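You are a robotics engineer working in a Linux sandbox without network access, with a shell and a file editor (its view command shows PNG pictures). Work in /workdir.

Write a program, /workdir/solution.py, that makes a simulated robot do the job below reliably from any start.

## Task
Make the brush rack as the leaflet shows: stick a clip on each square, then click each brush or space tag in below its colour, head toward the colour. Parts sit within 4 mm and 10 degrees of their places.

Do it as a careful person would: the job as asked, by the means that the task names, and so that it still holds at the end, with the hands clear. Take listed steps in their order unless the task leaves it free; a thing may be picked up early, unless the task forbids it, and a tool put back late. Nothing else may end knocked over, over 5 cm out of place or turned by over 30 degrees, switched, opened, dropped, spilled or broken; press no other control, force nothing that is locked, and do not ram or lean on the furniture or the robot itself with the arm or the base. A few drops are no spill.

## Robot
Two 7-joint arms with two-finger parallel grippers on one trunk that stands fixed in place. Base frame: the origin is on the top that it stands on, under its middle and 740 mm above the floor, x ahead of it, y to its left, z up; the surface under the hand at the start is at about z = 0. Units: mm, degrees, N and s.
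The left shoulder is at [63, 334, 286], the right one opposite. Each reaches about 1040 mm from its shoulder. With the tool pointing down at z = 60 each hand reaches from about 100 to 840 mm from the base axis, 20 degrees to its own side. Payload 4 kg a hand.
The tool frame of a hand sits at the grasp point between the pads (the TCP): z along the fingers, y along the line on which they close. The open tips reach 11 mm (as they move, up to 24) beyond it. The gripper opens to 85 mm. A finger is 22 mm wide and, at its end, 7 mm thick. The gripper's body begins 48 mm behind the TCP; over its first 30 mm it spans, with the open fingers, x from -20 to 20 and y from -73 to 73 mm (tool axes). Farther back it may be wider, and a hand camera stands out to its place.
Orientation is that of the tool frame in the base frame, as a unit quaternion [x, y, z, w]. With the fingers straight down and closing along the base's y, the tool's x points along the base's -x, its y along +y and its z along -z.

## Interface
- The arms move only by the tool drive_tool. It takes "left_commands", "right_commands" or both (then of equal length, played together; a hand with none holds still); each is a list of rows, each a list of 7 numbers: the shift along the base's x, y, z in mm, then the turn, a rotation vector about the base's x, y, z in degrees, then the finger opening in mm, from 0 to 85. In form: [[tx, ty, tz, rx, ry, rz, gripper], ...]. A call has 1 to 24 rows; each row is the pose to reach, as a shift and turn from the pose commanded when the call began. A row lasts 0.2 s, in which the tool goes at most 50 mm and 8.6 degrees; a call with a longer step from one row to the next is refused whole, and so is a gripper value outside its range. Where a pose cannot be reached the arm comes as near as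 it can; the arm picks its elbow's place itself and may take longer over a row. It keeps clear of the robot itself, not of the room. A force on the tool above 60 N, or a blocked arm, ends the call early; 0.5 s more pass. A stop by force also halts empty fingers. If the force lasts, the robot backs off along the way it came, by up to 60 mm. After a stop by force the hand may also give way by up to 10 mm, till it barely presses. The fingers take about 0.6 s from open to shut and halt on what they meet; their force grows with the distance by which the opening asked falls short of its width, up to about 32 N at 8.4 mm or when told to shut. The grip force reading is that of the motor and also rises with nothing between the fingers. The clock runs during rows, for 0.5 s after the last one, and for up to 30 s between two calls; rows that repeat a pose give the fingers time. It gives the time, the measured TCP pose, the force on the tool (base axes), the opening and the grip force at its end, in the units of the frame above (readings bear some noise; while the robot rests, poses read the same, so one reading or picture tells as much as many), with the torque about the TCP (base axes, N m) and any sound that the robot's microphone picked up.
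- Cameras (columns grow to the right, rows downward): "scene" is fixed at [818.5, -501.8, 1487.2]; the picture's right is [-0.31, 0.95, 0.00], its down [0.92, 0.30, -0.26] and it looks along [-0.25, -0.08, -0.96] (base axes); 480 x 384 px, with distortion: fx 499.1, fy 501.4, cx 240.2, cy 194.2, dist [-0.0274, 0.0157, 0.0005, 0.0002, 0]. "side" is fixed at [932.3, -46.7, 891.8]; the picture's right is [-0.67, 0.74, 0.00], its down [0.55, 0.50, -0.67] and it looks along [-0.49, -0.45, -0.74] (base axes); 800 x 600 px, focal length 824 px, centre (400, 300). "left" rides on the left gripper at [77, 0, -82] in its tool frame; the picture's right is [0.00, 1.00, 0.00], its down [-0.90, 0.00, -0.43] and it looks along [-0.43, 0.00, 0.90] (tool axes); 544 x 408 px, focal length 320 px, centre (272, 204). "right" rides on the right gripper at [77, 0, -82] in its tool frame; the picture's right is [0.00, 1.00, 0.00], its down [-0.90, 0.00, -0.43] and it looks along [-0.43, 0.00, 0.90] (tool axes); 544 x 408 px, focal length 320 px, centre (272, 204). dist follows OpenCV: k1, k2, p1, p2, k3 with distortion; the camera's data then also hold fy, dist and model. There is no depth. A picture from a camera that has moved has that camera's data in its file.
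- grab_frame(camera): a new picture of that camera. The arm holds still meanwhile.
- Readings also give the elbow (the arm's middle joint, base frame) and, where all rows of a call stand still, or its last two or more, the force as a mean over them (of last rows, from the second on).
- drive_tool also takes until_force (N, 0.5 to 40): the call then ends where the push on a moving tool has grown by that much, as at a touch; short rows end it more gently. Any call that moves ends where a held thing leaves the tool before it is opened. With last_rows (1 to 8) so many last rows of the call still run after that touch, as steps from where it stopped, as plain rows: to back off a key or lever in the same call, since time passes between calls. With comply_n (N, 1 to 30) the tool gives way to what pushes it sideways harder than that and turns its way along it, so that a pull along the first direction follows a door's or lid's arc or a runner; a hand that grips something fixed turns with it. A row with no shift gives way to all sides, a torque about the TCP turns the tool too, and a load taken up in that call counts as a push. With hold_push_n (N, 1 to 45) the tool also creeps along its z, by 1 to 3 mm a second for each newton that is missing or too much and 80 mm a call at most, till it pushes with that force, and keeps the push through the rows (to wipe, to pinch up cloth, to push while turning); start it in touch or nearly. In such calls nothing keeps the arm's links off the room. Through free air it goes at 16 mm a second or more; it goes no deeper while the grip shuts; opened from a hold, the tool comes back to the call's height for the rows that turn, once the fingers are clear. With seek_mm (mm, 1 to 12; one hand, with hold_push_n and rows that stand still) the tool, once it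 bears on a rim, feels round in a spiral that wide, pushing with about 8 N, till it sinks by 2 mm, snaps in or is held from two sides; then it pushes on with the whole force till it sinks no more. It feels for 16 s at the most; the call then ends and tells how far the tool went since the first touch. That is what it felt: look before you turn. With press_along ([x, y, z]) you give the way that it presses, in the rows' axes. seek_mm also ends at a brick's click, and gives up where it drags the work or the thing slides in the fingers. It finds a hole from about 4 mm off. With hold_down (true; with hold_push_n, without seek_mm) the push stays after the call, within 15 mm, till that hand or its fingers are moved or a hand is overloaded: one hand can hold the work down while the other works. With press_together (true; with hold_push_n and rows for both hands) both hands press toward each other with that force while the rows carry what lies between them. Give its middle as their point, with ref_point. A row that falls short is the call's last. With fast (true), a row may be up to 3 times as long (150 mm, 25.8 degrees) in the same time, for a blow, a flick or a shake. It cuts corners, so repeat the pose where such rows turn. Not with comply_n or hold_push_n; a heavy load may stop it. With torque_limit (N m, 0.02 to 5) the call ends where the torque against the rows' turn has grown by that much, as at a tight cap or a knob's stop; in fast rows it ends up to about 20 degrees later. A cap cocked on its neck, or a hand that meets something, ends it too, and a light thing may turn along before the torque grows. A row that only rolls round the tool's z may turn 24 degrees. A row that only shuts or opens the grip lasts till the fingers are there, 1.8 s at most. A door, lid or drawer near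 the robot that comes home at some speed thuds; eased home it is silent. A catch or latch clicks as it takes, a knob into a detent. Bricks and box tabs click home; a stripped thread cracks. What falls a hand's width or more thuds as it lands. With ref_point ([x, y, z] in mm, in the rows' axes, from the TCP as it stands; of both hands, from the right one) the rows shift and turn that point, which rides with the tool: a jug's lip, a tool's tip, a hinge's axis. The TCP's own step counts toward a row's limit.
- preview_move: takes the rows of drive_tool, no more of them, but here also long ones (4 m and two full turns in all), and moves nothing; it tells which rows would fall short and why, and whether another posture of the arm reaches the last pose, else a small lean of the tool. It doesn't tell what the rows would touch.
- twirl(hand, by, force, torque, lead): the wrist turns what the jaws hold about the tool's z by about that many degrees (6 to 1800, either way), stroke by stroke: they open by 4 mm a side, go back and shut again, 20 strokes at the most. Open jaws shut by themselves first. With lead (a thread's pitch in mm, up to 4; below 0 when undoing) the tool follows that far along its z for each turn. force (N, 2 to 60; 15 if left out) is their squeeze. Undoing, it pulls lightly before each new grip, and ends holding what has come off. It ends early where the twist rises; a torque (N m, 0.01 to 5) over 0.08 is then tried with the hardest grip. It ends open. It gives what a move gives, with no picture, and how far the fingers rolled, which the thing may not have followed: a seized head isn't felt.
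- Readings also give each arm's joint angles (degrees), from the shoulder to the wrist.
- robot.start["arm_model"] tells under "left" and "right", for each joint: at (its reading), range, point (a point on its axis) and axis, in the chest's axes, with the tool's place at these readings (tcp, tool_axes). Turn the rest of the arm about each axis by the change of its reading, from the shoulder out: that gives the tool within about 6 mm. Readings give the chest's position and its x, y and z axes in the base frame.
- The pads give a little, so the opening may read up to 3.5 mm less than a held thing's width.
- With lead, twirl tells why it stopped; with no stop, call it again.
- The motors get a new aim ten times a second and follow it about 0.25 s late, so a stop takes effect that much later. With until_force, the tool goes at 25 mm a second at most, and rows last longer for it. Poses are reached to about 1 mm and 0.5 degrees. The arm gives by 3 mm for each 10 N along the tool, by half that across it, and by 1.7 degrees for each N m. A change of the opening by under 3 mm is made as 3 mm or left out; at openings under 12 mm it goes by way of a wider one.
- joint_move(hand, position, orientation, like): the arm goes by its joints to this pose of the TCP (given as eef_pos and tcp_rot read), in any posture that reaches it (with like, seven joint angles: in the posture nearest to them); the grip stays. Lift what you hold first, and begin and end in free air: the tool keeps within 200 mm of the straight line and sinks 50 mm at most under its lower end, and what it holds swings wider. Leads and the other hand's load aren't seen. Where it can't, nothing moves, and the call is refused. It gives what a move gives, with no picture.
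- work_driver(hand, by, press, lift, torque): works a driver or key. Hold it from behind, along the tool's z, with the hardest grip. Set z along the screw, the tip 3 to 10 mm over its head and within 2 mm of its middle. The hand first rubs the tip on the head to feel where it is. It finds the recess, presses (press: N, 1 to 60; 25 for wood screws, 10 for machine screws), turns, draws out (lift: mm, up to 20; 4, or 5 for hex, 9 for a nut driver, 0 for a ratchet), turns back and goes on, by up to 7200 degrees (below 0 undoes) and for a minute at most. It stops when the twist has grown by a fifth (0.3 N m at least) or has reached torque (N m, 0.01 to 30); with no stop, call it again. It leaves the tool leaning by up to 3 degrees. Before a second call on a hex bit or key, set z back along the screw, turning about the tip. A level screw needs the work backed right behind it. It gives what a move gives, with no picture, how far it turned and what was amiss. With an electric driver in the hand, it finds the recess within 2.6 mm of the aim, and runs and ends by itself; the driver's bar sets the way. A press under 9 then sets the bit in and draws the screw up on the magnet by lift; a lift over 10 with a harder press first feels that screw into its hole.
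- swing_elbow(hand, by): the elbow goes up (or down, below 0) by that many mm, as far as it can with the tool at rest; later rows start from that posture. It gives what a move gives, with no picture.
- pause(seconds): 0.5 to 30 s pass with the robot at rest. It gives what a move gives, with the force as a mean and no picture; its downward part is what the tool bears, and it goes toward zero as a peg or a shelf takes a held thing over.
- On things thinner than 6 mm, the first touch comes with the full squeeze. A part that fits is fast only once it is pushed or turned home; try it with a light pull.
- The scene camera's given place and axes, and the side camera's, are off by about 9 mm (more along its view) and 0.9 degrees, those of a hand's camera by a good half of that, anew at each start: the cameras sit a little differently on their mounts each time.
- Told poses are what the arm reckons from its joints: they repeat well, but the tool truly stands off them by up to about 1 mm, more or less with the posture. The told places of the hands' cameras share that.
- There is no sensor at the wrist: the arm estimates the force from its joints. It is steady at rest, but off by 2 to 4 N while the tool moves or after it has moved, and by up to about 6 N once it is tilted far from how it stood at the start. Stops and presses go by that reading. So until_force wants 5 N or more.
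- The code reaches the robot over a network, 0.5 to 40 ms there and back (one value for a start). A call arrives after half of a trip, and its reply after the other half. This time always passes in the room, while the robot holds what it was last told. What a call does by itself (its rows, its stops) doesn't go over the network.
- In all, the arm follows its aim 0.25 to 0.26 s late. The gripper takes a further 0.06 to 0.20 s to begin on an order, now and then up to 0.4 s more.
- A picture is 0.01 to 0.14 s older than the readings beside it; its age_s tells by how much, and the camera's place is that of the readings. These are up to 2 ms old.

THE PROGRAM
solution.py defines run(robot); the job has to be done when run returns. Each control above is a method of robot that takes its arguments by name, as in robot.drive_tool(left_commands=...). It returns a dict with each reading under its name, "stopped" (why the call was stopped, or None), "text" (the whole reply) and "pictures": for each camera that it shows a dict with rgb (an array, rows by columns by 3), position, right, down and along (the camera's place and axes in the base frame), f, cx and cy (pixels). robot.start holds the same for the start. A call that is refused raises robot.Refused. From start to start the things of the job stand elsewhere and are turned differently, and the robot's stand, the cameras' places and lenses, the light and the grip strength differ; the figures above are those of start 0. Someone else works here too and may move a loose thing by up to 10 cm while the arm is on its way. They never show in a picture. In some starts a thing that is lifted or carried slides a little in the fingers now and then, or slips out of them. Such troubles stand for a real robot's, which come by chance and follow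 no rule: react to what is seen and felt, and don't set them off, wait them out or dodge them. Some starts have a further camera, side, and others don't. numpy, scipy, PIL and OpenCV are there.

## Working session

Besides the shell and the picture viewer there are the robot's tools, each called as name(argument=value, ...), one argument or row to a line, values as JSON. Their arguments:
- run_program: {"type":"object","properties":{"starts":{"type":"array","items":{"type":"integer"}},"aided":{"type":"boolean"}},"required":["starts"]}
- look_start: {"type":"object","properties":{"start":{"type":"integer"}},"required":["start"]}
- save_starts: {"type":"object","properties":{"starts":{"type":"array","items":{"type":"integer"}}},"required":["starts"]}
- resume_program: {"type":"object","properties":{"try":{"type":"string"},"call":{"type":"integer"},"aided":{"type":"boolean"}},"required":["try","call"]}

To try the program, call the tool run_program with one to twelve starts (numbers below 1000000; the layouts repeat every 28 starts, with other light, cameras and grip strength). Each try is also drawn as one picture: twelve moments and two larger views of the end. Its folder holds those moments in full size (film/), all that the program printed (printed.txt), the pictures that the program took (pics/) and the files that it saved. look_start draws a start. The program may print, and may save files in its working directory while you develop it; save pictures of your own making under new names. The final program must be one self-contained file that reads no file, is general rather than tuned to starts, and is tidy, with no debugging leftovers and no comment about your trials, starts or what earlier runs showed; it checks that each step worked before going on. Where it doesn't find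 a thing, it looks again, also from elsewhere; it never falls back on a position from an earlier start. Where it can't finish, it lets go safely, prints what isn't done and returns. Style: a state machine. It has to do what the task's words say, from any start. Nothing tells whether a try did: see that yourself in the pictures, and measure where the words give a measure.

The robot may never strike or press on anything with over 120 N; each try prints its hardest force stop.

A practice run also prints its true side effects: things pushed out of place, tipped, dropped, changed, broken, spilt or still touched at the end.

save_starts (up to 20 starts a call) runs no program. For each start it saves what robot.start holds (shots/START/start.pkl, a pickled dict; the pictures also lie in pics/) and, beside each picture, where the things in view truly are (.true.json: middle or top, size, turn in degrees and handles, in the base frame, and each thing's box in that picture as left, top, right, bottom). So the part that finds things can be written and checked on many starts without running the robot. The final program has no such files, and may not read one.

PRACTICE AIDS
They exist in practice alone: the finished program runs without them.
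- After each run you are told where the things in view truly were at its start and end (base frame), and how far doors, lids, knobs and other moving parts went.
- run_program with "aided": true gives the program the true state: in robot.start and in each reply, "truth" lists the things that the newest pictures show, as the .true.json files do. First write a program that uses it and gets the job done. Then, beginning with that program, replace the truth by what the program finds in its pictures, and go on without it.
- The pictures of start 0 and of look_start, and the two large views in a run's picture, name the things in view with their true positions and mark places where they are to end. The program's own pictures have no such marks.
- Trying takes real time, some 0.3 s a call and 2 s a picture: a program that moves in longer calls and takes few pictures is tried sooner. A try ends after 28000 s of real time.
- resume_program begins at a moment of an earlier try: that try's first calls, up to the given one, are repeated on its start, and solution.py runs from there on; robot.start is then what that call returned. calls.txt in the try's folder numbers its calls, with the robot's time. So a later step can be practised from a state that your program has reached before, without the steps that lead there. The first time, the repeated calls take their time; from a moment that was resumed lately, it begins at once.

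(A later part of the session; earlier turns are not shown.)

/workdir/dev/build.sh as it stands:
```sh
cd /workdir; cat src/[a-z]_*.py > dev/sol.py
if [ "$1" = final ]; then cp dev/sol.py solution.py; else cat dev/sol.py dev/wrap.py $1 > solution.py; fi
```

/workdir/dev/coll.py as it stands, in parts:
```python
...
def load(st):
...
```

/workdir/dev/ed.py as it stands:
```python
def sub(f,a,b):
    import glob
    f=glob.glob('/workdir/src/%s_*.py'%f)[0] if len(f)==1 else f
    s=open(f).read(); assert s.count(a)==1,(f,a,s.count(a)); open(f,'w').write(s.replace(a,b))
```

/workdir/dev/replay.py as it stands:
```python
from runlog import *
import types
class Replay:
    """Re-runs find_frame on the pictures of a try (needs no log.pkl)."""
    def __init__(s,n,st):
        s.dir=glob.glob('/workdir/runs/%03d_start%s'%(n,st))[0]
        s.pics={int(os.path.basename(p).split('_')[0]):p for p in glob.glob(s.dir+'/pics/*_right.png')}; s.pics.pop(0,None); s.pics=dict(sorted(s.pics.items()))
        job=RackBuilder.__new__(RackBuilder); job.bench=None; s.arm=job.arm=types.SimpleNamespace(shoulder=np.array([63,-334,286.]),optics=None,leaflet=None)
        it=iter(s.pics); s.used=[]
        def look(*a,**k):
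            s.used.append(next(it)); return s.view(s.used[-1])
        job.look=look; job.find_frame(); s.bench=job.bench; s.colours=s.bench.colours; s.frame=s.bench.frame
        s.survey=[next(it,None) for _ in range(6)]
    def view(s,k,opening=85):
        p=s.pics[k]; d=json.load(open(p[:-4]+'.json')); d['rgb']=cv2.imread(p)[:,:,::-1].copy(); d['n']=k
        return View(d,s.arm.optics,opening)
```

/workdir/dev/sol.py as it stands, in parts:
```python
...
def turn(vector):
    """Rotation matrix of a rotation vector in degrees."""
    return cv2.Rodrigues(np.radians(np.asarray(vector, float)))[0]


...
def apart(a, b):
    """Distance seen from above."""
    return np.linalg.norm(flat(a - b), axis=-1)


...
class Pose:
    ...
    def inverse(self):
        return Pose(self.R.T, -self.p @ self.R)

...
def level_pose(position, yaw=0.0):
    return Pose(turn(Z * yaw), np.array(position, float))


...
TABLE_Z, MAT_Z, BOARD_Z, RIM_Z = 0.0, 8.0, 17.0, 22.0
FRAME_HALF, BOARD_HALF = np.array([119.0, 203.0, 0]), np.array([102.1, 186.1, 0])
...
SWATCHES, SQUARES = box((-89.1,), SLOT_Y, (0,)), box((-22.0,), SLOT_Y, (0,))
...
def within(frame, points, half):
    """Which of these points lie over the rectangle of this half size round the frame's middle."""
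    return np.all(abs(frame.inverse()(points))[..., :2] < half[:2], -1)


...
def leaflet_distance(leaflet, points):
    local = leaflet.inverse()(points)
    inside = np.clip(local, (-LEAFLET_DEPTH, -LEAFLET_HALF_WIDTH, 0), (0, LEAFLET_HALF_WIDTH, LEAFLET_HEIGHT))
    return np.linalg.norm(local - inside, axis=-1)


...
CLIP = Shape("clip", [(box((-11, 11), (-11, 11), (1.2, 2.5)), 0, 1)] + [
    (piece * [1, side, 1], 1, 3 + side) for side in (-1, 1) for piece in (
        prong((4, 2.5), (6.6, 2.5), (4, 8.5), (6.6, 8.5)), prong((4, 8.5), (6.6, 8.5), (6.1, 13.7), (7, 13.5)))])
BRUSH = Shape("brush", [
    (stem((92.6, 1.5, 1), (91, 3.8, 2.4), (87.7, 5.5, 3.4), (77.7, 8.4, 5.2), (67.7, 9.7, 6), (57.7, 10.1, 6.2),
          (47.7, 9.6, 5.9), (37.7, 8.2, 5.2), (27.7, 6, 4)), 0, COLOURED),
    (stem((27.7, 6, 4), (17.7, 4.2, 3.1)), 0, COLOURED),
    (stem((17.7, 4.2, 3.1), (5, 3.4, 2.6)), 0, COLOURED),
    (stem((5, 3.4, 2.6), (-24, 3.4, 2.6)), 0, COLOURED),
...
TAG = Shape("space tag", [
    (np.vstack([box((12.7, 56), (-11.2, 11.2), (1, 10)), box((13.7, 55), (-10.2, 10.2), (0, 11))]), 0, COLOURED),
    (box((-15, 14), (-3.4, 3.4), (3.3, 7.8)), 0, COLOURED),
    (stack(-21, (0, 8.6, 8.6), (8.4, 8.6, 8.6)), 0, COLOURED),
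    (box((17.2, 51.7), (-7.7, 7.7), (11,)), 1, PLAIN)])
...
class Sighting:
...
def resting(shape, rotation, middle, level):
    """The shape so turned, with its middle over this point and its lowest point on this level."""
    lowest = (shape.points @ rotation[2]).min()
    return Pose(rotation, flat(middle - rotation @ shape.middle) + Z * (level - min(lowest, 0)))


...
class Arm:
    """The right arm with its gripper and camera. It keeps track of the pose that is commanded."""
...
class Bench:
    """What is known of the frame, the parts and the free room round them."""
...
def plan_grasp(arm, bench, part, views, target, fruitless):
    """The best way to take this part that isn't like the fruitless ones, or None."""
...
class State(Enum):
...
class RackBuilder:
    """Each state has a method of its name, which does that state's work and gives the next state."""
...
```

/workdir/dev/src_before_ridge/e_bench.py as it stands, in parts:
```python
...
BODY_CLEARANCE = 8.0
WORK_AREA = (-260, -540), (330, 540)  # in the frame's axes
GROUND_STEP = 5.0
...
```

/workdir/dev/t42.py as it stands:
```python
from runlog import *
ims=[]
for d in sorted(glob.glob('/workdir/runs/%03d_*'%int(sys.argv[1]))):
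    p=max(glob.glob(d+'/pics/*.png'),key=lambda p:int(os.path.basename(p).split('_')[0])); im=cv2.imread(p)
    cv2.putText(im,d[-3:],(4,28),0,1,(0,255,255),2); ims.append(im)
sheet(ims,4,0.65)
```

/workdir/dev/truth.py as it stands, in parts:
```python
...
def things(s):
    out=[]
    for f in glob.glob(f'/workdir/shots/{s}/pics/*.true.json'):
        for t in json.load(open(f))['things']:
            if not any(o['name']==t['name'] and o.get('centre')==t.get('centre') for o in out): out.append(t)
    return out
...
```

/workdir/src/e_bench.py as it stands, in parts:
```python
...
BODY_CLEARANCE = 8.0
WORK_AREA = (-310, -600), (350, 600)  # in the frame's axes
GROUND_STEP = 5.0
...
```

View /workdir/dev/m.png

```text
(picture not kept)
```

```bash
cd /workdir/dev && python - <<'E'
from ed import sub
s=open('/workdir/src/e_bench.py').read()
if '(-260, -540), (330, 540)' in s: sub('e','(-260, -540), (330, 540)','(-310, -600), (350, 600)')
E
sh build.sh final; ls ../shots | tr '\n' ' '; python - <<'E'
import json
d=json.load(open('/workdir/shots/329/pics/000_scene.true.json')); print(type(d), str(d)[:600])
E
cat truth.py | head -30
```

```text
0 1 10 100 101 102 103 104 105 106 107 108 109 11 110 111 112 113 114 115 116 117 118 119 12 120 121 122 123 124 125 126 127 128 129 13 130 131 132 133 134 135 136 137 138 139 14 140 141 142 143 144 145 146 147 148 149 15 150 151 152 153 154 155 156 157 158 159 16 160 161 162 163 164 165 166 167 168 169 17 170 171 172 173 174 175 176 177 178 179 18 180 181 182 183 184 185 186 187 188 189 19 190 191 192 193 194 195 196 197 198 199 2 20 200 201 202 203 204 205 206 207 208 209 21 210 211 212 213 214 215 216 217 218 219 22 220 221 222 223 224 225 226 227 228 229 23 230 231 232 233 234 235 236 237 238 239 24 25 26 27 3 329 4 5 6 7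 8 9 <class 'dict'> {'time_s': 0.0, 'things': [{'name': 'beaded brush frame', 'centre': [330.0, -651.0, 15.0], 'size': [406.0, 238.0, 14.0], 'yaw': 91.0, 'tilt': 0, 'foot_top_z': [8.0, 22.0], 'box': [163, 102, 350, 257]}, {'name': 'adhesive brush clip', 'centre': [452.0, -902.0, 15.0], 'size': [22.0, 22.0, 14.0], 'yaw': 89.0, 'tilt': 0, 'foot_top_z': [8.0, 22.0], 'box': [141, 158, 153, 169]}, {'name': 'adhesive brush clip', 'centre': [557.0, -662.0, 11.0], 'size': [22.0, 22.0, 14.0], 'yaw': 164.0, 'tilt': 23, 'foot_top_z': [0.0, 21.0], 'box': [196, 242, 208, 254]}, {'name': 'adhesive brush clip', 'centre': [480.0
import json,glob,pickle,numpy as np
def things(s):
    out=[]
    for f in glob.glob(f'/workdir/shots/{s}/pics/*.true.json'):
        for t in json.load(open(f))['things']:
            if not any(o['name']==t['name'] and o.get('centre')==t.get('centre') for o in out): out.append(t)
    return out
if __name__=='__main__':
    from collections import Counter
    for s in range(28):
        T=things(s); d=pickle.load(open(f'/workdir/shots/{s}/start.pkl','rb'))
        print(s,dict(Counter(t['name'] for t in T)),list(d['pictures']),d['left_eef_pos'],d['right_eef_pos'],d['chest position'])
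        for t in T:
            if 'frame' in t['name']: print('    ',t['centre'],t['yaw'],t['size'])
```

```bash
cd /workdir/dev && grep -n "^WORK_AREA" ../solution.py && cat > t51.py <<'E'
from replay import *
from truth import things
from multiprocessing import Pool
import sol
D=pickle.load(open('leaf.pkl','rb'))
def job(lay):
    rng=np.random.default_rng(lay)
    arm=Arm(types.SimpleNamespace(start=pickle.load(open('/workdir/shots/%d/start.pkl'%lay,'rb'))))
    arm.leaflet=Pose(*[D[s] for s in sorted(D) if s%28==lay and D[s]][-1][:2])
    T=things(lay); f=[t for t in T if 'frame' in t['name']][0]
    frame=level_pose((*f['centre'][:2],BOARD_Z),f['yaw']-90); b=Bench(frame,None,arm.leaflet)
    onmat=lambda p:(lambda l:(l[...,0]>-140)&(l[...,0]<222)&(abs(l[...,1])<435))(frame.inverse()(p))
    b.level=lambda points,views,least: np.where(onmat(points),MAT_Z,least)
    out=[]
    for t in T:
        shape={'ink brush':BRUSH,'space tag':TAG,'adhesive brush clip':CLIP}.get(t['name'])
        c=np.array(t['centre']); r=apart(c,arm.shoulder)
        if not shape or 290<r<715: continue
        for a in np.arange(0,360,90)+rng.uniform(0,90):
            p=c+turn(Z*a)@X*100; l=frame.inverse()(p)
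            if l[0]>240 or within(frame,p,FRAME_HALF+30) or 250<apart(p,arm.shoulder)<720: continue
            roll=t['tilt'] if shape is BRUSH and t['tilt']>40 else 0
            pose=resting(shape,turn(Z*(t['yaw']-90))@turn(X*roll),p,MAT_Z if onmat(p) else 0); part=Sighting(shape,pose,1,None if shape is CLIP else 0)
            if leaflet_distance(arm.leaflet,part.cloud).min()<5 or apart(part.cloud,arm.shoulder).min()<75: continue
            g=plan_grasp(arm,b,part,[],frame@level_pose(SQUARES[3]),[])
            out.append((lay,shape.name,p[:2].round(),round(apart(p,arm.shoulder)),t['yaw'],roll,g is not None))
    return out
if __name__=='__main__':
    cv2.setNumThreads(1)
    A=sum(Pool(2).map(job,range(28),1),[]); pickle.dump(A,open('reach.pkl','wb'))
    print(len(A),sum(not a[-1] for a in A))
    for a in A:
        if not a[-1]: print(*a[:-1])
    print('ok radii',sorted(a[3] for a in A if a[-1])[:8],sorted(a[3] for a in A if a[-1])[-12:])
E
time timeout 570 python t51.py
```

```text
1023:WORK_AREA = (-310, -600), (350, 600)  # in the frame's axes
328 2
21 space tag [  330. -1179.] 891 74.0 0
21 space tag [  464. -1133.] 899 74.0 0
ok radii [117, 119, 124, 130, 130, 132, 133, 133] [909, 910, 911, 912, 913, 915, 916, 920, 932, 933, 946, 948]
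real	2m23.233s
user	4m38.363s
sys	0m0.215s
```

```bash
cd /workdir/dev && cp ../solution.py final_060.py && python t42.py 59 && cp m.png m59.png
```

```text
(no output)
```

run_program(
  starts=[340,342,343,344,345,346,347,348,349,350,351,352],
)

```text
start 340: the program ran to its end; ended at 1296 s after 829 calls; force stops 0; side effects: none; picture: runs/060_start340/film.png
truly, at the start (base frame, mm): beaded brush frame middle [432.0, -550.0, 15.0], turned 90.0 degrees; adhesive brush clip middle [565.0, -927.0, 15.0], turned -23.0 degrees; adhesive brush clip middle [599.0, -738.0, 15.0], turned 125.0 degrees; adhesive brush clip middle [639.0, -587.0, 15.0], turned -175.0 degrees; adhesive brush clip middle [619.0, -432.0, 15.0], turned -111.0 degrees; adhesive brush clip middle [601.0, -809.0, 15.0], turned 121.0 degrees; adhesive brush clip middle [652.0, -382.0, 12.0], turned -158.0 degrees; adhesive brush clip middle [659.0, -673.0, 11.0], turned 117.0 degrees; adhesive brush clip middle [635.0, -311.0, 15.0], turned 50.0 degrees; ink brush middle [415.0, -181.0, 20.0], turned 87.0 degrees; space tag middle [556.0, -262.0, 14.0], turned -104.0 degrees; ink brush middle [376.0, -848.0, 20.0], turned 94.0 degrees; ink brush middle [410.0, -301.0, 20.0], turned 88.0 degrees; space tag middle [614.0, -877.0, 14.0], turned -97.0 degrees; ink brush middle [451.0, -991.0, 16.0], turned 29.0 degrees; ink brush middle [405.0, -239.0, 20.0], turned 92.0 degrees
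truly, at the end (base frame, mm): beaded brush frame middle [433.0, -551.0, 15.0], turned 90.0 degrees; adhesive brush clip middle [412.0, -572.0, 24.0], turned 91.0 degrees; adhesive brush clip middle [412.0, -438.0, 24.0], turned 91.0 degrees; adhesive brush clip middle [412.0, -707.0, 24.0], turned 91.0 degrees; adhesive brush clip middle [412.0, -527.0, 24.0], turned 90.0 degrees; adhesive brush clip middle [412.0, -663.0, 24.0], turned -90.0 degrees; adhesive brush clip middle [411.0, -482.0, 24.0], turned 91.0 degrees; adhesive brush clip middle [411.0, -393.0, 24.0], turned 90.0 degrees; adhesive brush clip middle [412.0, -617.0, 24.0], turned -90.0 degrees; ink brush middle [429.0, -707.0, 29.0], turned 90.0 degrees; space tag middle [425.0, -663.0, 23.0], turned 90.0 degrees; ink brush middle [429.0, -617.0, 29.0], turned 91.0 degrees; ink brush middle [429.0, -572.0, 29.0], turned 90.0 degrees; space tag middle [425.0, -527.0, 23.0], turned 91.0 degrees; ink brush middle [429.0, -482.0, 29.0], turned 90.0 degrees; ink brush middle [429.0, -437.0, 29.0], turned 91.0 degrees
place, the clip of square 6: the part slipped out of the fingers
The rack is complete.

start 342: the program ran to its end; ended at 1310 s after 847 calls; force stops 0; side effects: none; picture: runs/060_start342/film.png
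truly, at the start (base frame, mm): beaded brush frame middle [332.0, -650.0, 15.0], turned 90.0 degrees; adhesive brush clip middle [408.0, -891.0, 15.0], turned -28.0 degrees; adhesive brush clip middle [411.0, -1006.0, 15.0], turned 13.0 degrees; adhesive brush clip middle [550.0, -600.0, 13.0], turned 100.0 degrees; adhesive brush clip middle [556.0, -863.0, 11.0], turned -44.0 degrees; adhesive brush clip middle [544.0, -816.0, 15.0], turned -140.0 degrees; adhesive brush clip middle [502.0, -466.0, 15.0], turned 37.0 degrees; adhesive brush clip middle [419.0, -421.0, 15.0], turned 103.0 degrees; adhesive brush clip middle [494.0, -365.0, 15.0], turned 100.0 degrees; ink brush middle [362.0, -233.0, 20.0], turned -81.0 degrees; space tag middle [534.0, -264.0, 14.0], turned -35.0 degrees; ink brush middle [225.0, -1087.0, 12.0], turned 83.0 degrees; ink brush middle [265.0, -386.0, 20.0], turned 87.0 degrees; space tag middle [502.0, -1013.0, 14.0], turned 99.0 degrees; ink brush middle [193.0, -960.0, 12.0], turned 2.0 degrees; ink brush middle [305.0, -339.0, 20.0], turned 92.0 degrees
truly, at the end (base frame, mm): beaded brush frame middle [333.0, -651.0, 15.0], turned 90.0 degrees; adhesive brush clip middle [310.0, -674.0, 24.0], turned -90.0 degrees; adhesive brush clip middle [310.0, -719.0, 24.0], turned -90.0 degrees; adhesive brush clip middle [310.0, -539.0, 24.0], turned 90.0 degrees; adhesive brush clip middle [310.0, -584.0, 24.0], turned -90.0 degrees; adhesive brush clip middle [310.0, -629.0, 24.0], turned 90.0 degrees; adhesive brush clip middle [311.0, -494.0, 24.0], turned -90.0 degrees; adhesive brush clip middle [310.0, -808.0, 24.0], turned 90.0 degrees; adhesive brush clip middle [310.0, -763.0, 24.0], turned 90.0 degrees; ink brush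 middle [328.0, -808.0, 29.0], turned 91.0 degrees; space tag middle [323.0, -763.0, 23.0], turned 91.0 degrees; ink brush middle [328.0, -720.0, 29.0], turned 90.0 degrees; ink brush middle [328.0, -674.0, 29.0], turned 90.0 degrees; space tag middle [324.0, -630.0, 23.0], turned 89.0 degrees; ink brush middle [328.0, -583.0, 29.0], turned 92.0 degrees; ink brush middle [328.0, -539.0, 29.0], turned 90.0 degrees
The rack is complete.

start 343: the program ran to its end; ended at 1300 s after 845 calls; force stops 0; side effects: none; picture: runs/060_start343/film.png
truly, at the start (base frame, mm): beaded brush frame middle [326.0, -643.0, 15.0], turned 90.0 degrees; adhesive brush clip middle [328.0, -1083.0, 11.0], turned -109.0 degrees; adhesive brush clip middle [454.0, -931.0, 15.0], turned 166.0 degrees; adhesive brush clip middle [532.0, -876.0, 15.0], turned 110.0 degrees; adhesive brush clip middle [546.0, -768.0, 13.0], turned 146.0 degrees; adhesive brush clip middle [519.0, -615.0, 15.0], turned -170.0 degrees; adhesive brush clip middle [487.0, -673.0, 15.0], turned 139.0 degrees; adhesive brush clip middle [449.0, -289.0, 15.0], turned 7.0 degrees; adhesive brush clip middle [480.0, -719.0, 15.0], turned 91.0 degrees; ink brush middle [397.0, -227.0, 20.0], turned -88.0 degrees; space tag middle [508.0, -548.0, 14.0], turned 76.0 degrees; ink brush middle [381.0, -1099.0, 16.0], turned -7.0 degrees; ink brush middle [303.0, -393.0, 20.0], turned 88.0 degrees; space tag middle [440.0, -1022.0, 14.0], turned 10.0 degrees; ink brush middle [236.0, -1057.0, 18.0], turned 136.0 degrees; ink brush middle [298.0, -332.0, 20.0], turned 92.0 degrees
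truly, at the end (base frame, mm): beaded brush frame middle [327.0, -644.0, 15.0], turned 90.0 degrees; adhesive brush clip middle [305.0, -666.0, 24.0], turned -90.0 degrees; adhesive brush clip middle [306.0, -800.0, 24.0], turned -90.0 degrees; adhesive brush clip middle [306.0, -755.0, 24.0], turned -90.0 degrees; adhesive brush clip middle [305.0, -576.0, 24.0], turned 90.0 degrees; adhesive brush clip middle [305.0, -530.0, 24.0], turned 90.0 degrees; adhesive brush clip middle [305.0, -486.0, 24.0], turned 91.0 degrees; adhesive brush clip middle [306.0, -712.0, 24.0], turned -90.0 degrees; adhesive brush clip middle [305.0, -621.0, 24.0], turned 91.0 degrees; ink brush middle [323.0, -799.0, 29.0], turned 91.0 degrees; space tag middle [319.0, -755.0, 23.0], turned 91.0 degrees; ink brush middle [323.0, -711.0, 29.0], turned 90.0 degrees; ink brush middle [323.0, -666.0, 29.0], turned 91.0 degrees; space tag middle [319.0, -621.0, 23.0], turned 90.0 degrees; ink brush middle [323.0, -576.0, 29.0], turned 89.0 degrees; ink brush middle [322.0, -530.0, 29.0], turned 90.0 degrees
The rack is complete.

start 344: the program ran to its end; ended at 1222 s after 811 calls; force stops 0; side effects: none; picture: runs/060_start344/film.png
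truly, at the start (base frame, mm): beaded brush frame middle [432.0, -550.0, 15.0], turned 90.0 degrees; adhesive brush clip middle [591.0, -545.0, 15.0], turned -109.0 degrees; adhesive brush clip middle [655.0, -602.0, 11.0], turned 85.0 degrees; adhesive brush clip middle [581.0, -620.0, 15.0], turned 163.0 degrees; adhesive brush clip middle [618.0, -790.0, 15.0], turned -98.0 degrees; adhesive brush clip middle [482.0, -315.0, 15.0], turned -89.0 degrees; adhesive brush clip middle [607.0, -743.0, 15.0], turned 145.0 degrees; adhesive brush clip middle [548.0, -137.0, 15.0], turned 83.0 degrees; adhesive brush clip middle [509.0, -248.0, 15.0], turned -2.0 degrees; ink brush middle [435.0, -153.0, 20.0], turned -110.0 degrees; space tag middle [623.0, -186.0, 14.0], turned -25.0 degrees; ink brush middle [596.0, -939.0, 20.0], turned 100.0 degrees; ink brush middle [370.0, -311.0, 20.0], turned 87.0 degrees; space tag middle [613.0, -845.0, 14.0], turned 101.0 degrees; ink brush middle [325.0, -945.0, 20.0], turned -55.0 degrees; ink brush middle [385.0, -243.0, 20.0], turned -86.0 degrees
truly, at the end (base frame, mm): beaded brush frame middle [433.0, -551.0, 15.0], turned 90.0 degrees; adhesive brush clip middle [411.0, -528.0, 24.0], turned -90.0 degrees; adhesive brush clip middle [411.0, -394.0, 24.0], turned 90.0 degrees; adhesive brush clip middle [411.0, -439.0, 24.0], turned 90.0 degrees; adhesive brush clip middle [411.0, -618.0, 24.0], turned -90.0 degrees; adhesive brush clip middle [411.0, -707.0, 24.0], turned 90.0 degrees; adhesive brush clip middle [411.0, -484.0, 24.0], turned 90.0 degrees; adhesive brush clip middle [411.0, -573.0, 24.0], turned -90.0 degrees; adhesive brush clip middle [411.0, -663.0, 24.0], turned -90.0 degrees; ink brush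 middle [429.0, -708.0, 29.0], turned 89.0 degrees; space tag middle [424.0, -664.0, 23.0], turned 90.0 degrees; ink brush middle [428.0, -618.0, 29.0], turned 89.0 degrees; ink brush middle [428.0, -573.0, 29.0], turned 90.0 degrees; space tag middle [424.0, -528.0, 23.0], turned 90.0 degrees; ink brush middle [428.0, -484.0, 29.0], turned 89.0 degrees; ink brush middle [428.0, -439.0, 29.0], turned 90.0 degrees
set_aside, the brush or tag of square 3: the part slipped out of the fingers
The rack is complete.

start 345: the program ran to its end; ended at 1213 s after 783 calls; force stops 0; side effects: none; picture: runs/060_start345/film.png
truly, at the start (base frame, mm): beaded brush frame middle [332.0, -600.0, 15.0], turned 90.0 degrees; adhesive brush clip middle [481.0, -579.0, 15.0], turned -26.0 degrees; adhesive brush clip middle [536.0, -890.0, 15.0], turned -136.0 degrees; adhesive brush clip middle [544.0, -582.0, 15.0], turned -29.0 degrees; adhesive brush clip middle [556.0, -622.0, 11.0], turned -80.0 degrees; adhesive brush clip middle [557.0, -481.0, 11.0], turned -70.0 degrees; adhesive brush clip middle [517.0, -314.0, 15.0], turned 51.0 degrees; adhesive brush clip middle [469.0, -282.0, 15.0], turned -7.0 degrees; adhesive brush clip middle [507.0, -370.0, 15.0], turned 84.0 degrees; ink brush middle [315.0, -231.0, 20.0], turned 87.0 degrees; space tag middle [515.0, -229.0, 14.0], turned -100.0 degrees; ink brush middle [315.0, -911.0, 20.0], turned 88.0 degrees; ink brush middle [310.0, -351.0, 20.0], turned 88.0 degrees; space tag middle [510.0, -964.0, 14.0], turned -87.0 degrees; ink brush middle [289.0, -1025.0, 17.0], turned -137.0 degrees; ink brush middle [305.0, -289.0, 20.0], turned 92.0 degrees
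truly, at the end (base frame, mm): beaded brush frame middle [333.0, -601.0, 15.0], turned 90.0 degrees; adhesive brush clip middle [311.0, -443.0, 24.0], turned -90.0 degrees; adhesive brush clip middle [311.0, -624.0, 24.0], turned -90.0 degrees; adhesive brush clip middle [310.0, -669.0, 24.0], turned -90.0 degrees; adhesive brush clip middle [310.0, -488.0, 24.0], turned -90.0 degrees; adhesive brush clip middle [310.0, -533.0, 24.0], turned -90.0 degrees; adhesive brush clip middle [311.0, -714.0, 24.0], turned -90.0 degrees; adhesive brush clip middle [311.0, -578.0, 24.0], turned -90.0 degrees; adhesive brush clip middle [311.0, -758.0, 24.0], turned -90.0 degrees; ink brush middle [328.0, -758.0, 29.0], turned 89.0 degrees; space tag middle [324.0, -713.0, 23.0], turned 92.0 degrees; ink brush middle [328.0, -669.0, 29.0], turned 89.0 degrees; ink brush middle [328.0, -624.0, 29.0], turned 89.0 degrees; space tag middle [324.0, -578.0, 23.0], turned 90.0 degrees; ink brush middle [328.0, -534.0, 29.0], turned 88.0 degrees; ink brush middle [328.0, -488.0, 29.0], turned 90.0 degrees
place, the clip of square 5: the part slipped out of the fingers
set_aside, the brush or tag of square 6: the part slipped out of the fingers
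The rack is complete.

start 346: the program ran to its end; ended at 1299 s after 838 calls; force stops 0; side effects: none; picture: runs/060_start346/film.png
truly, at the start (base frame, mm): beaded brush frame middle [330.0, -655.0, 15.0], turned 90.0 degrees; adhesive brush clip middle [487.0, -916.0, 15.0], turned 4.0 degrees; adhesive brush clip middle [519.0, -1044.0, 15.0], turned -18.0 degrees; adhesive brush clip middle [479.0, -639.0, 15.0], turned -1.0 degrees; adhesive brush clip middle [422.0, -904.0, 15.0], turned 50.0 degrees; adhesive brush clip middle [505.0, -850.0, 15.0], turned 7.0 degrees; adhesive brush clip middle [480.0, -395.0, 15.0], turned 7.0 degrees; adhesive brush clip middle [511.0, -487.0, 15.0], turned 77.0 degrees; adhesive brush clip middle [557.0, -628.0, 11.0], turned -18.0 degrees; ink brush middle [312.0, -286.0, 20.0], turned 87.0 degrees; space tag middle [517.0, -303.0, 14.0], turned 166.0 degrees; ink brush middle [280.0, -915.0, 20.0], turned 109.0 degrees; ink brush middle [331.0, -412.0, 20.0], turned -78.0 degrees; space tag middle [494.0, -978.0, 14.0], turned 52.0 degrees; ink brush middle [304.0, -1024.0, 20.0], turned 93.0 degrees; ink brush middle [319.0, -332.0, 20.0], turned -86.0 degrees
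truly, at the end (base frame, mm): beaded brush frame middle [331.0, -657.0, 15.0], turned 90.0 degrees; adhesive brush clip middle [309.0, -725.0, 24.0], turned -90.0 degrees; adhesive brush clip middle [309.0, -769.0, 24.0], turned 90.0 degrees; adhesive brush clip middle [309.0, -500.0, 24.0], turned -90.0 degrees; adhesive brush clip middle [309.0, -813.0, 24.0], turned 90.0 degrees; adhesive brush clip middle [309.0, -680.0, 24.0], turned -90.0 degrees; adhesive brush clip middle [308.0, -634.0, 24.0], turned -90.0 degrees; adhesive brush clip middle [308.0, -589.0, 24.0], turned 90.0 degrees; adhesive brush clip middle [308.0, -544.0, 24.0], turned -90.0 degrees; ink brush middle [327.0, -813.0, 29.0], turned 89.0 degrees; space tag middle [322.0, -769.0, 23.0], turned 90.0 degrees; ink brush middle [327.0, -725.0, 29.0], turned 90.0 degrees; ink brush middle [326.0, -680.0, 29.0], turned 88.0 degrees; space tag middle [321.0, -634.0, 23.0], turned 90.0 degrees; ink brush middle [326.0, -589.0, 29.0], turned 89.0 degrees; ink brush middle [326.0, -544.0, 29.0], turned 90.0 degrees
The rack is complete.

start 347: the program ran to its end; ended at 1234 s after 825 calls; force stops 0; side effects: none; picture: runs/060_start347/film.png
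truly, at the start (base frame, mm): beaded brush frame middle [332.0, -650.0, 15.0], turned 90.0 degrees; adhesive brush clip middle [528.0, -923.0, 15.0], turned 33.0 degrees; adhesive brush clip middle [551.0, -785.0, 13.0], turned -28.0 degrees; adhesive brush clip middle [544.0, -643.0, 15.0], turned 101.0 degrees; adhesive brush clip middle [502.0, -565.0, 15.0], turned 2.0 degrees; adhesive brush clip middle [539.0, -507.0, 15.0], turned -161.0 degrees; adhesive brush clip middle [560.0, -704.0, 7.0], turned -25.0 degrees; adhesive brush clip middle [495.0, -258.0, 15.0], turned -76.0 degrees; adhesive brush clip middle [427.0, -302.0, 15.0], turned -151.0 degrees; ink brush middle [315.0, -281.0, 20.0], turned 87.0 degrees; space tag middle [520.0, -383.0, 14.0], turned 118.0 degrees; ink brush middle [483.0, -1035.0, 20.0], turned -120.0 degrees; ink brush middle [310.0, -401.0, 20.0], turned 88.0 degrees; space tag middle [317.0, -953.0, 14.0], turned 84.0 degrees; ink brush middle [277.0, -1091.0, 16.0], turned 30.0 degrees; ink brush middle [305.0, -339.0, 20.0], turned 92.0 degrees
truly, at the end (base frame, mm): beaded brush frame middle [333.0, -651.0, 15.0], turned 90.0 degrees; adhesive brush clip middle [311.0, -763.0, 24.0], turned -90.0 degrees; adhesive brush clip middle [311.0, -539.0, 24.0], turned -90.0 degrees; adhesive brush clip middle [311.0, -674.0, 24.0], turned 90.0 degrees; adhesive brush clip middle [311.0, -493.0, 24.0], turned -90.0 degrees; adhesive brush clip middle [311.0, -629.0, 24.0], turned 90.0 degrees; adhesive brush clip middle [311.0, -583.0, 24.0], turned -90.0 degrees; adhesive brush clip middle [312.0, -719.0, 24.0], turned -90.0 degrees; adhesive brush clip middle [311.0, -809.0, 24.0], turned 89.0 degrees; ink brush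 middle [329.0, -808.0, 29.0], turned 91.0 degrees; space tag middle [324.0, -763.0, 23.0], turned 90.0 degrees; ink brush middle [329.0, -719.0, 29.0], turned 91.0 degrees; ink brush middle [329.0, -674.0, 29.0], turned 90.0 degrees; space tag middle [324.0, -629.0, 23.0], turned 90.0 degrees; ink brush middle [328.0, -583.0, 29.0], turned 90.0 degrees; ink brush middle [328.0, -540.0, 29.0], turned 88.0 degrees
The rack is complete.

start 348: the program ran to its end; ended at 1394 s after 873 calls; force stops 0; side effects: none; picture: runs/060_start348/film.png
truly, at the start (base frame, mm): beaded brush frame middle [332.0, -650.0, 15.0], turned 90.0 degrees; adhesive brush clip middle [560.0, -730.0, 11.0], turned 138.0 degrees; adhesive brush clip middle [554.0, -806.0, 12.0], turned 109.0 degrees; adhesive brush clip middle [505.0, -798.0, 15.0], turned 137.0 degrees; adhesive brush clip middle [532.0, -430.0, 15.0], turned 27.0 degrees; adhesive brush clip middle [342.0, -887.0, 15.0], turned -129.0 degrees; adhesive brush clip middle [471.0, -415.0, 15.0], turned -116.0 degrees; adhesive brush clip middle [561.0, -476.0, 10.0], turned 121.0 degrees; adhesive brush clip middle [394.0, -365.0, 15.0], turned -13.0 degrees; ink brush middle [235.0, -262.0, 18.0], turned 111.0 degrees; space tag middle [478.0, -296.0, 14.0], turned -109.0 degrees; ink brush middle [529.0, -920.0, 20.0], turned -178.0 degrees; ink brush middle [338.0, -411.0, 20.0], turned -95.0 degrees; space tag middle [345.0, -1027.0, 14.0], turned -72.0 degrees; ink brush middle [200.0, -1038.0, 16.0], turned -14.0 degrees; ink brush middle [292.0, -338.0, 20.0], turned 92.0 degrees
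truly, at the end (base frame, mm): beaded brush frame middle [332.0, -651.0, 15.0], turned 90.0 degrees; adhesive brush clip middle [310.0, -584.0, 24.0], turned 90.0 degrees; adhesive brush clip middle [310.0, -629.0, 24.0], turned 90.0 degrees; adhesive brush clip middle [310.0, -493.0, 24.0], turned 90.0 degrees; adhesive brush clip middle [310.0, -673.0, 24.0], turned -90.0 degrees; adhesive brush clip middle [310.0, -764.0, 24.0], turned -90.0 degrees; adhesive brush clip middle [310.0, -718.0, 24.0], turned 90.0 degrees; adhesive brush clip middle [311.0, -537.0, 24.0], turned -90.0 degrees; adhesive brush clip middle [311.0, -808.0, 24.0], turned -90.0 degrees; ink brush middle [328.0, -808.0, 29.0], turned 90.0 degrees; space tag middle [324.0, -764.0, 23.0], turned 91.0 degrees; ink brush middle [328.0, -717.0, 29.0], turned 91.0 degrees; ink brush middle [328.0, -672.0, 29.0], turned 92.0 degrees; space tag middle [323.0, -629.0, 23.0], turned 90.0 degrees; ink brush middle [328.0, -584.0, 29.0], turned 90.0 degrees; ink brush middle [329.0, -537.0, 29.0], turned 90.0 degrees
The rack is complete.

start 349: the program ran to its end; ended at 1242 s after 812 calls; force stops 0; side effects: none; picture: runs/060_start349/film.png
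truly, at the start (base frame, mm): beaded brush frame middle [332.0, -650.0, 15.0], turned 90.0 degrees; adhesive brush clip middle [440.0, -1072.0, 15.0], turned -147.0 degrees; adhesive brush clip middle [485.0, -1045.0, 15.0], turned 60.0 degrees; adhesive brush clip middle [538.0, -481.0, 15.0], turned -169.0 degrees; adhesive brush clip middle [484.0, -587.0, 15.0], turned -83.0 degrees; adhesive brush clip middle [542.0, -840.0, 15.0], turned -48.0 degrees; adhesive brush clip middle [274.0, -374.0, 15.0], turned 48.0 degrees; adhesive brush clip middle [529.0, -565.0, 15.0], turned -54.0 degrees; adhesive brush clip middle [475.0, -293.0, 15.0], turned 46.0 degrees; ink brush middle [315.0, -281.0, 20.0], turned 87.0 degrees; space tag middle [438.0, -351.0, 14.0], turned 86.0 degrees; ink brush middle [314.0, -961.0, 20.0], turned 88.0 degrees; ink brush middle [368.0, -238.0, 20.0], turned -92.0 degrees; space tag middle [507.0, -962.0, 14.0], turned 128.0 degrees; ink brush middle [323.0, -1081.0, 17.0], turned 121.0 degrees; ink brush middle [194.0, -336.0, 12.0], turned 179.0 degrees
truly, at the end (base frame, mm): beaded brush frame middle [333.0, -651.0, 15.0], turned 90.0 degrees; adhesive brush clip middle [312.0, -763.0, 24.0], turned 90.0 degrees; adhesive brush clip middle [311.0, -673.0, 24.0], turned -90.0 degrees; adhesive brush clip middle [311.0, -583.0, 24.0], turned 90.0 degrees; adhesive brush clip middle [312.0, -494.0, 24.0], turned -89.0 degrees; adhesive brush clip middle [311.0, -628.0, 24.0], turned -90.0 degrees; adhesive brush clip middle [312.0, -808.0, 24.0], turned -90.0 degrees; adhesive brush clip middle [311.0, -538.0, 24.0], turned -90.0 degrees; adhesive brush clip middle [311.0, -718.0, 24.0], turned -90.0 degrees; ink brush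 middle [329.0, -808.0, 29.0], turned 90.0 degrees; space tag middle [325.0, -763.0, 23.0], turned 90.0 degrees; ink brush middle [329.0, -718.0, 29.0], turned 91.0 degrees; ink brush middle [329.0, -674.0, 29.0], turned 90.0 degrees; space tag middle [325.0, -628.0, 23.0], turned 91.0 degrees; ink brush middle [329.0, -583.0, 29.0], turned 89.0 degrees; ink brush middle [329.0, -538.0, 29.0], turned 90.0 degrees
The rack is complete.

start 350: the program ran to its end; ended at 1615 s after 976 calls; force stops 0; side effects: none; picture: runs/060_start350/film.png
truly, at the start (base frame, mm): beaded brush frame middle [333.0, -670.0, 15.0], turned 91.0 degrees; adhesive brush clip middle [495.0, -1015.0, 15.0], turned 27.0 degrees; adhesive brush clip middle [557.0, -594.0, 11.0], turned 75.0 degrees; adhesive brush clip middle [484.0, -815.0, 15.0], turned 177.0 degrees; adhesive brush clip middle [553.0, -691.0, 12.0], turned -175.0 degrees; adhesive brush clip middle [479.0, -589.0, 15.0], turned 131.0 degrees; adhesive brush clip middle [552.0, -541.0, 12.0], turned 55.0 degrees; adhesive brush clip middle [499.0, -633.0, 15.0], turned -5.0 degrees; adhesive brush clip middle [557.0, -763.0, 12.0], turned -118.0 degrees; ink brush middle [542.0, -292.0, 17.0], turned -166.0 degrees; space tag middle [451.0, -278.0, 14.0], turned 155.0 degrees; ink brush middle [321.0, -981.0, 20.0], turned 89.0 degrees; ink brush middle [306.0, -421.0, 20.0], turned 89.0 degrees; space tag middle [423.0, -1100.0, 14.0], turned 151.0 degrees; ink brush middle [240.0, -1082.0, 18.0], turned 128.0 degrees; ink brush middle [384.0, -224.0, 16.0], turned 178.0 degrees
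truly, at the end (base frame, mm): beaded brush frame middle [334.0, -671.0, 15.0], turned 91.0 degrees; adhesive brush clip middle [315.0, -828.0, 24.0], turned -89.0 degrees; adhesive brush clip middle [311.0, -604.0, 24.0], turned -89.0 degrees; adhesive brush clip middle [312.0, -649.0, 24.0], turned 91.0 degrees; adhesive brush clip middle [310.0, -559.0, 24.0], turned 91.0 degrees; adhesive brush clip middle [312.0, -694.0, 24.0], turned 91.0 degrees; adhesive brush clip middle [314.0, -784.0, 24.0], turned -89.0 degrees; adhesive brush clip middle [309.0, -514.0, 24.0], turned -89.0 degrees; adhesive brush clip middle [314.0, -739.0, 24.0], turned 91.0 degrees; ink brush middle [333.0, -828.0, 29.0], turned 92.0 degrees; space tag middle [327.0, -784.0, 23.0], turned 91.0 degrees; ink brush middle [331.0, -738.0, 29.0], turned 92.0 degrees; ink brush middle [330.0, -694.0, 29.0], turned 90.0 degrees; space tag middle [325.0, -649.0, 23.0], turned 90.0 degrees; ink brush middle [329.0, -604.0, 29.0], turned 92.0 degrees; ink brush middle [328.0, -559.0, 29.0], turned 92.0 degrees
place, the brush or tag of square 7: the part slipped out of the fingers
grasp, the brush or tag of square 7: the part isn't where it was
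grasp, the brush or tag of square 8: the part isn't where it was
place, the brush or tag of square 2: the part slipped out of the fingers
The rack is complete.

start 351: the program ran to its end; ended at 1206 s after 785 calls; force stops 0; side effects: none; picture: runs/060_start351/film.png
truly, at the start (base frame, mm): beaded brush frame middle [328.0, -648.0, 15.0], turned 91.0 degrees; adhesive brush clip middle [513.0, -755.0, 15.0], turned -152.0 degrees; adhesive brush clip middle [556.0, -641.0, 10.0], turned 116.0 degrees; adhesive brush clip middle [477.0, -673.0, 15.0], turned 29.0 degrees; adhesive brush clip middle [477.0, -539.0, 15.0], turned -148.0 degrees; adhesive brush clip middle [415.0, -909.0, 15.0], turned -89.0 degrees; adhesive brush clip middle [511.0, -454.0, 15.0], turned -118.0 degrees; adhesive brush clip middle [553.0, -833.0, 12.0], turned 128.0 degrees; adhesive brush clip middle [495.0, -618.0, 15.0], turned -54.0 degrees; ink brush middle [397.0, -229.0, 19.0], turned 179.0 degrees; space tag middle [504.0, -361.0, 14.0], turned -73.0 degrees; ink brush middle [366.0, -953.0, 20.0], turned -94.0 degrees; ink brush middle [301.0, -399.0, 20.0], turned 89.0 degrees; space tag middle [517.0, -900.0, 14.0], turned -99.0 degrees; ink brush middle [332.0, -1065.0, 19.0], turned 52.0 degrees; ink brush middle [272.0, -269.0, 20.0], turned 125.0 degrees
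truly, at the end (base frame, mm): beaded brush frame middle [329.0, -649.0, 15.0], turned 91.0 degrees; adhesive brush clip middle [305.0, -537.0, 24.0], turned 91.0 degrees; adhesive brush clip middle [306.0, -627.0, 24.0], turned -89.0 degrees; adhesive brush clip middle [307.0, -673.0, 24.0], turned -89.0 degrees; adhesive brush clip middle [306.0, -583.0, 24.0], turned 92.0 degrees; adhesive brush clip middle [310.0, -807.0, 24.0], turned -88.0 degrees; adhesive brush clip middle [309.0, -762.0, 24.0], turned 91.0 degrees; adhesive brush clip middle [308.0, -717.0, 24.0], turned 91.0 degrees; adhesive brush clip middle [303.0, -492.0, 24.0], turned -89.0 degrees; ink brush middle [328.0, -807.0, 29.0], turned 89.0 degrees; space tag middle [323.0, -762.0, 23.0], turned 92.0 degrees; ink brush middle [326.0, -717.0, 29.0], turned 90.0 degrees; ink brush middle [325.0, -673.0, 29.0], turned 90.0 degrees; space tag middle [320.0, -627.0, 23.0], turned 92.0 degrees; ink brush middle [323.0, -583.0, 29.0], turned 91.0 degrees; ink brush middle [322.0, -537.0, 29.0], turned 90.0 degrees
The rack is complete.

start 352: the program ran to its end; ended at 1594 s after 980 calls; force stops 0; side effects: none; picture: runs/060_start352/film.png
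truly, at the start (base frame, mm): beaded brush frame middle [326.0, -661.0, 15.0], turned 89.0 degrees; adhesive brush clip middle [546.0, -644.0, 13.0], turned 106.0 degrees; adhesive brush clip middle [479.0, -913.0, 15.0], turned -79.0 degrees; adhesive brush clip middle [539.0, -574.0, 15.0], turned 135.0 degrees; adhesive brush clip middle [536.0, -427.0, 15.0], turned -144.0 degrees; adhesive brush clip middle [411.0, -928.0, 15.0], turned -170.0 degrees; adhesive brush clip middle [416.0, -364.0, 15.0], turned -138.0 degrees; adhesive brush clip middle [362.0, -287.0, 15.0], turned -138.0 degrees; adhesive brush clip middle [495.0, -422.0, 15.0], turned 30.0 degrees; ink brush middle [433.0, -259.0, 20.0], turned -176.0 degrees; space tag middle [531.0, -369.0, 14.0], turned 88.0 degrees; ink brush middle [204.0, -1032.0, 19.0], turned -156.0 degrees; ink brush middle [307.0, -411.0, 20.0], turned 87.0 degrees; space tag middle [498.0, -1023.0, 14.0], turned -82.0 degrees; ink brush middle [344.0, -1082.0, 18.0], turned -128.0 degrees; ink brush middle [244.0, -302.0, 20.0], turned -64.0 degrees
truly, at the end (base frame, mm): beaded brush frame middle [327.0, -662.0, 15.0], turned 89.0 degrees; adhesive brush clip middle [308.0, -503.0, 24.0], turned -91.0 degrees; adhesive brush clip middle [303.0, -818.0, 24.0], turned -90.0 degrees; adhesive brush clip middle [306.0, -594.0, 24.0], turned 90.0 degrees; adhesive brush clip middle [305.0, -639.0, 24.0], turned 89.0 degrees; adhesive brush clip middle [307.0, -549.0, 24.0], turned 89.0 degrees; adhesive brush clip middle [304.0, -729.0, 24.0], turned 89.0 degrees; adhesive brush clip middle [305.0, -685.0, 24.0], turned 89.0 degrees; adhesive brush clip middle [304.0, -774.0, 24.0], turned -91.0 degrees;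 ink brush middle [321.0, -819.0, 29.0], turned 88.0 degrees; space tag middle [317.0, -775.0, 23.0], turned 88.0 degrees; ink brush middle [322.0, -729.0, 29.0], turned 90.0 degrees; ink brush middle [323.0, -685.0, 29.0], turned 89.0 degrees; space tag middle [319.0, -639.0, 23.0], turned 90.0 degrees; ink brush middle [323.0, -594.0, 29.0], turned 89.0 degrees; ink brush middle [325.0, -549.0, 29.0], turned 89.0 degrees
place, the clip of square 8: the part slipped out of the fingers
place, the brush or tag of square 3: the part slipped out of the fingers
grasp, the brush or tag of square 7: the part slipped out of the fingers
place, the brush or tag of square 7: the part slipped out of the fingers
The rack is complete.
```

```bash
cd /workdir/dev && python t42.py 60 && python - <<'E'
from replay import *
R=Replay(59,340); o=R.arm.optics; L=R.arm.leaflet
P=lambda p:'Pose(np.array(%r), np.array(%r))'%(p.R.tolist(),p.p.tolist())
open('e_far.py','w').write('''

def run(robot):
    job = RackBuilder(robot); arm = job.arm
    arm.optics.seat = %s; arm.optics.white = np.float32(%r); arm.leaflet = %s
    job.bench = b = Bench(%s, np.array(%r), arm.leaflet)
    for s in job.steps:
        if s.key != (5, 5):
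            b.fitted[s.key] = Sighting(CLIP if s.colour is None else TAG if s.slot in (1, 4) else BRUSH, level_pose(SQUARES[s.slot]), 1, s.colour)
    job.make_room = lambda: State.CHOOSE
    job.run(); print("caution", arm.caution)
'''%(P(o.seat),o.white.tolist(),P(L),P(R.frame),R.colours.tolist()))
E
cat sol.py e_far.py > ../solution.py; tail -2 ../runs/059_start340/calls.txt
```

```text
890 1416.3 s drive_tool
891 1422.8 s joint_move
```

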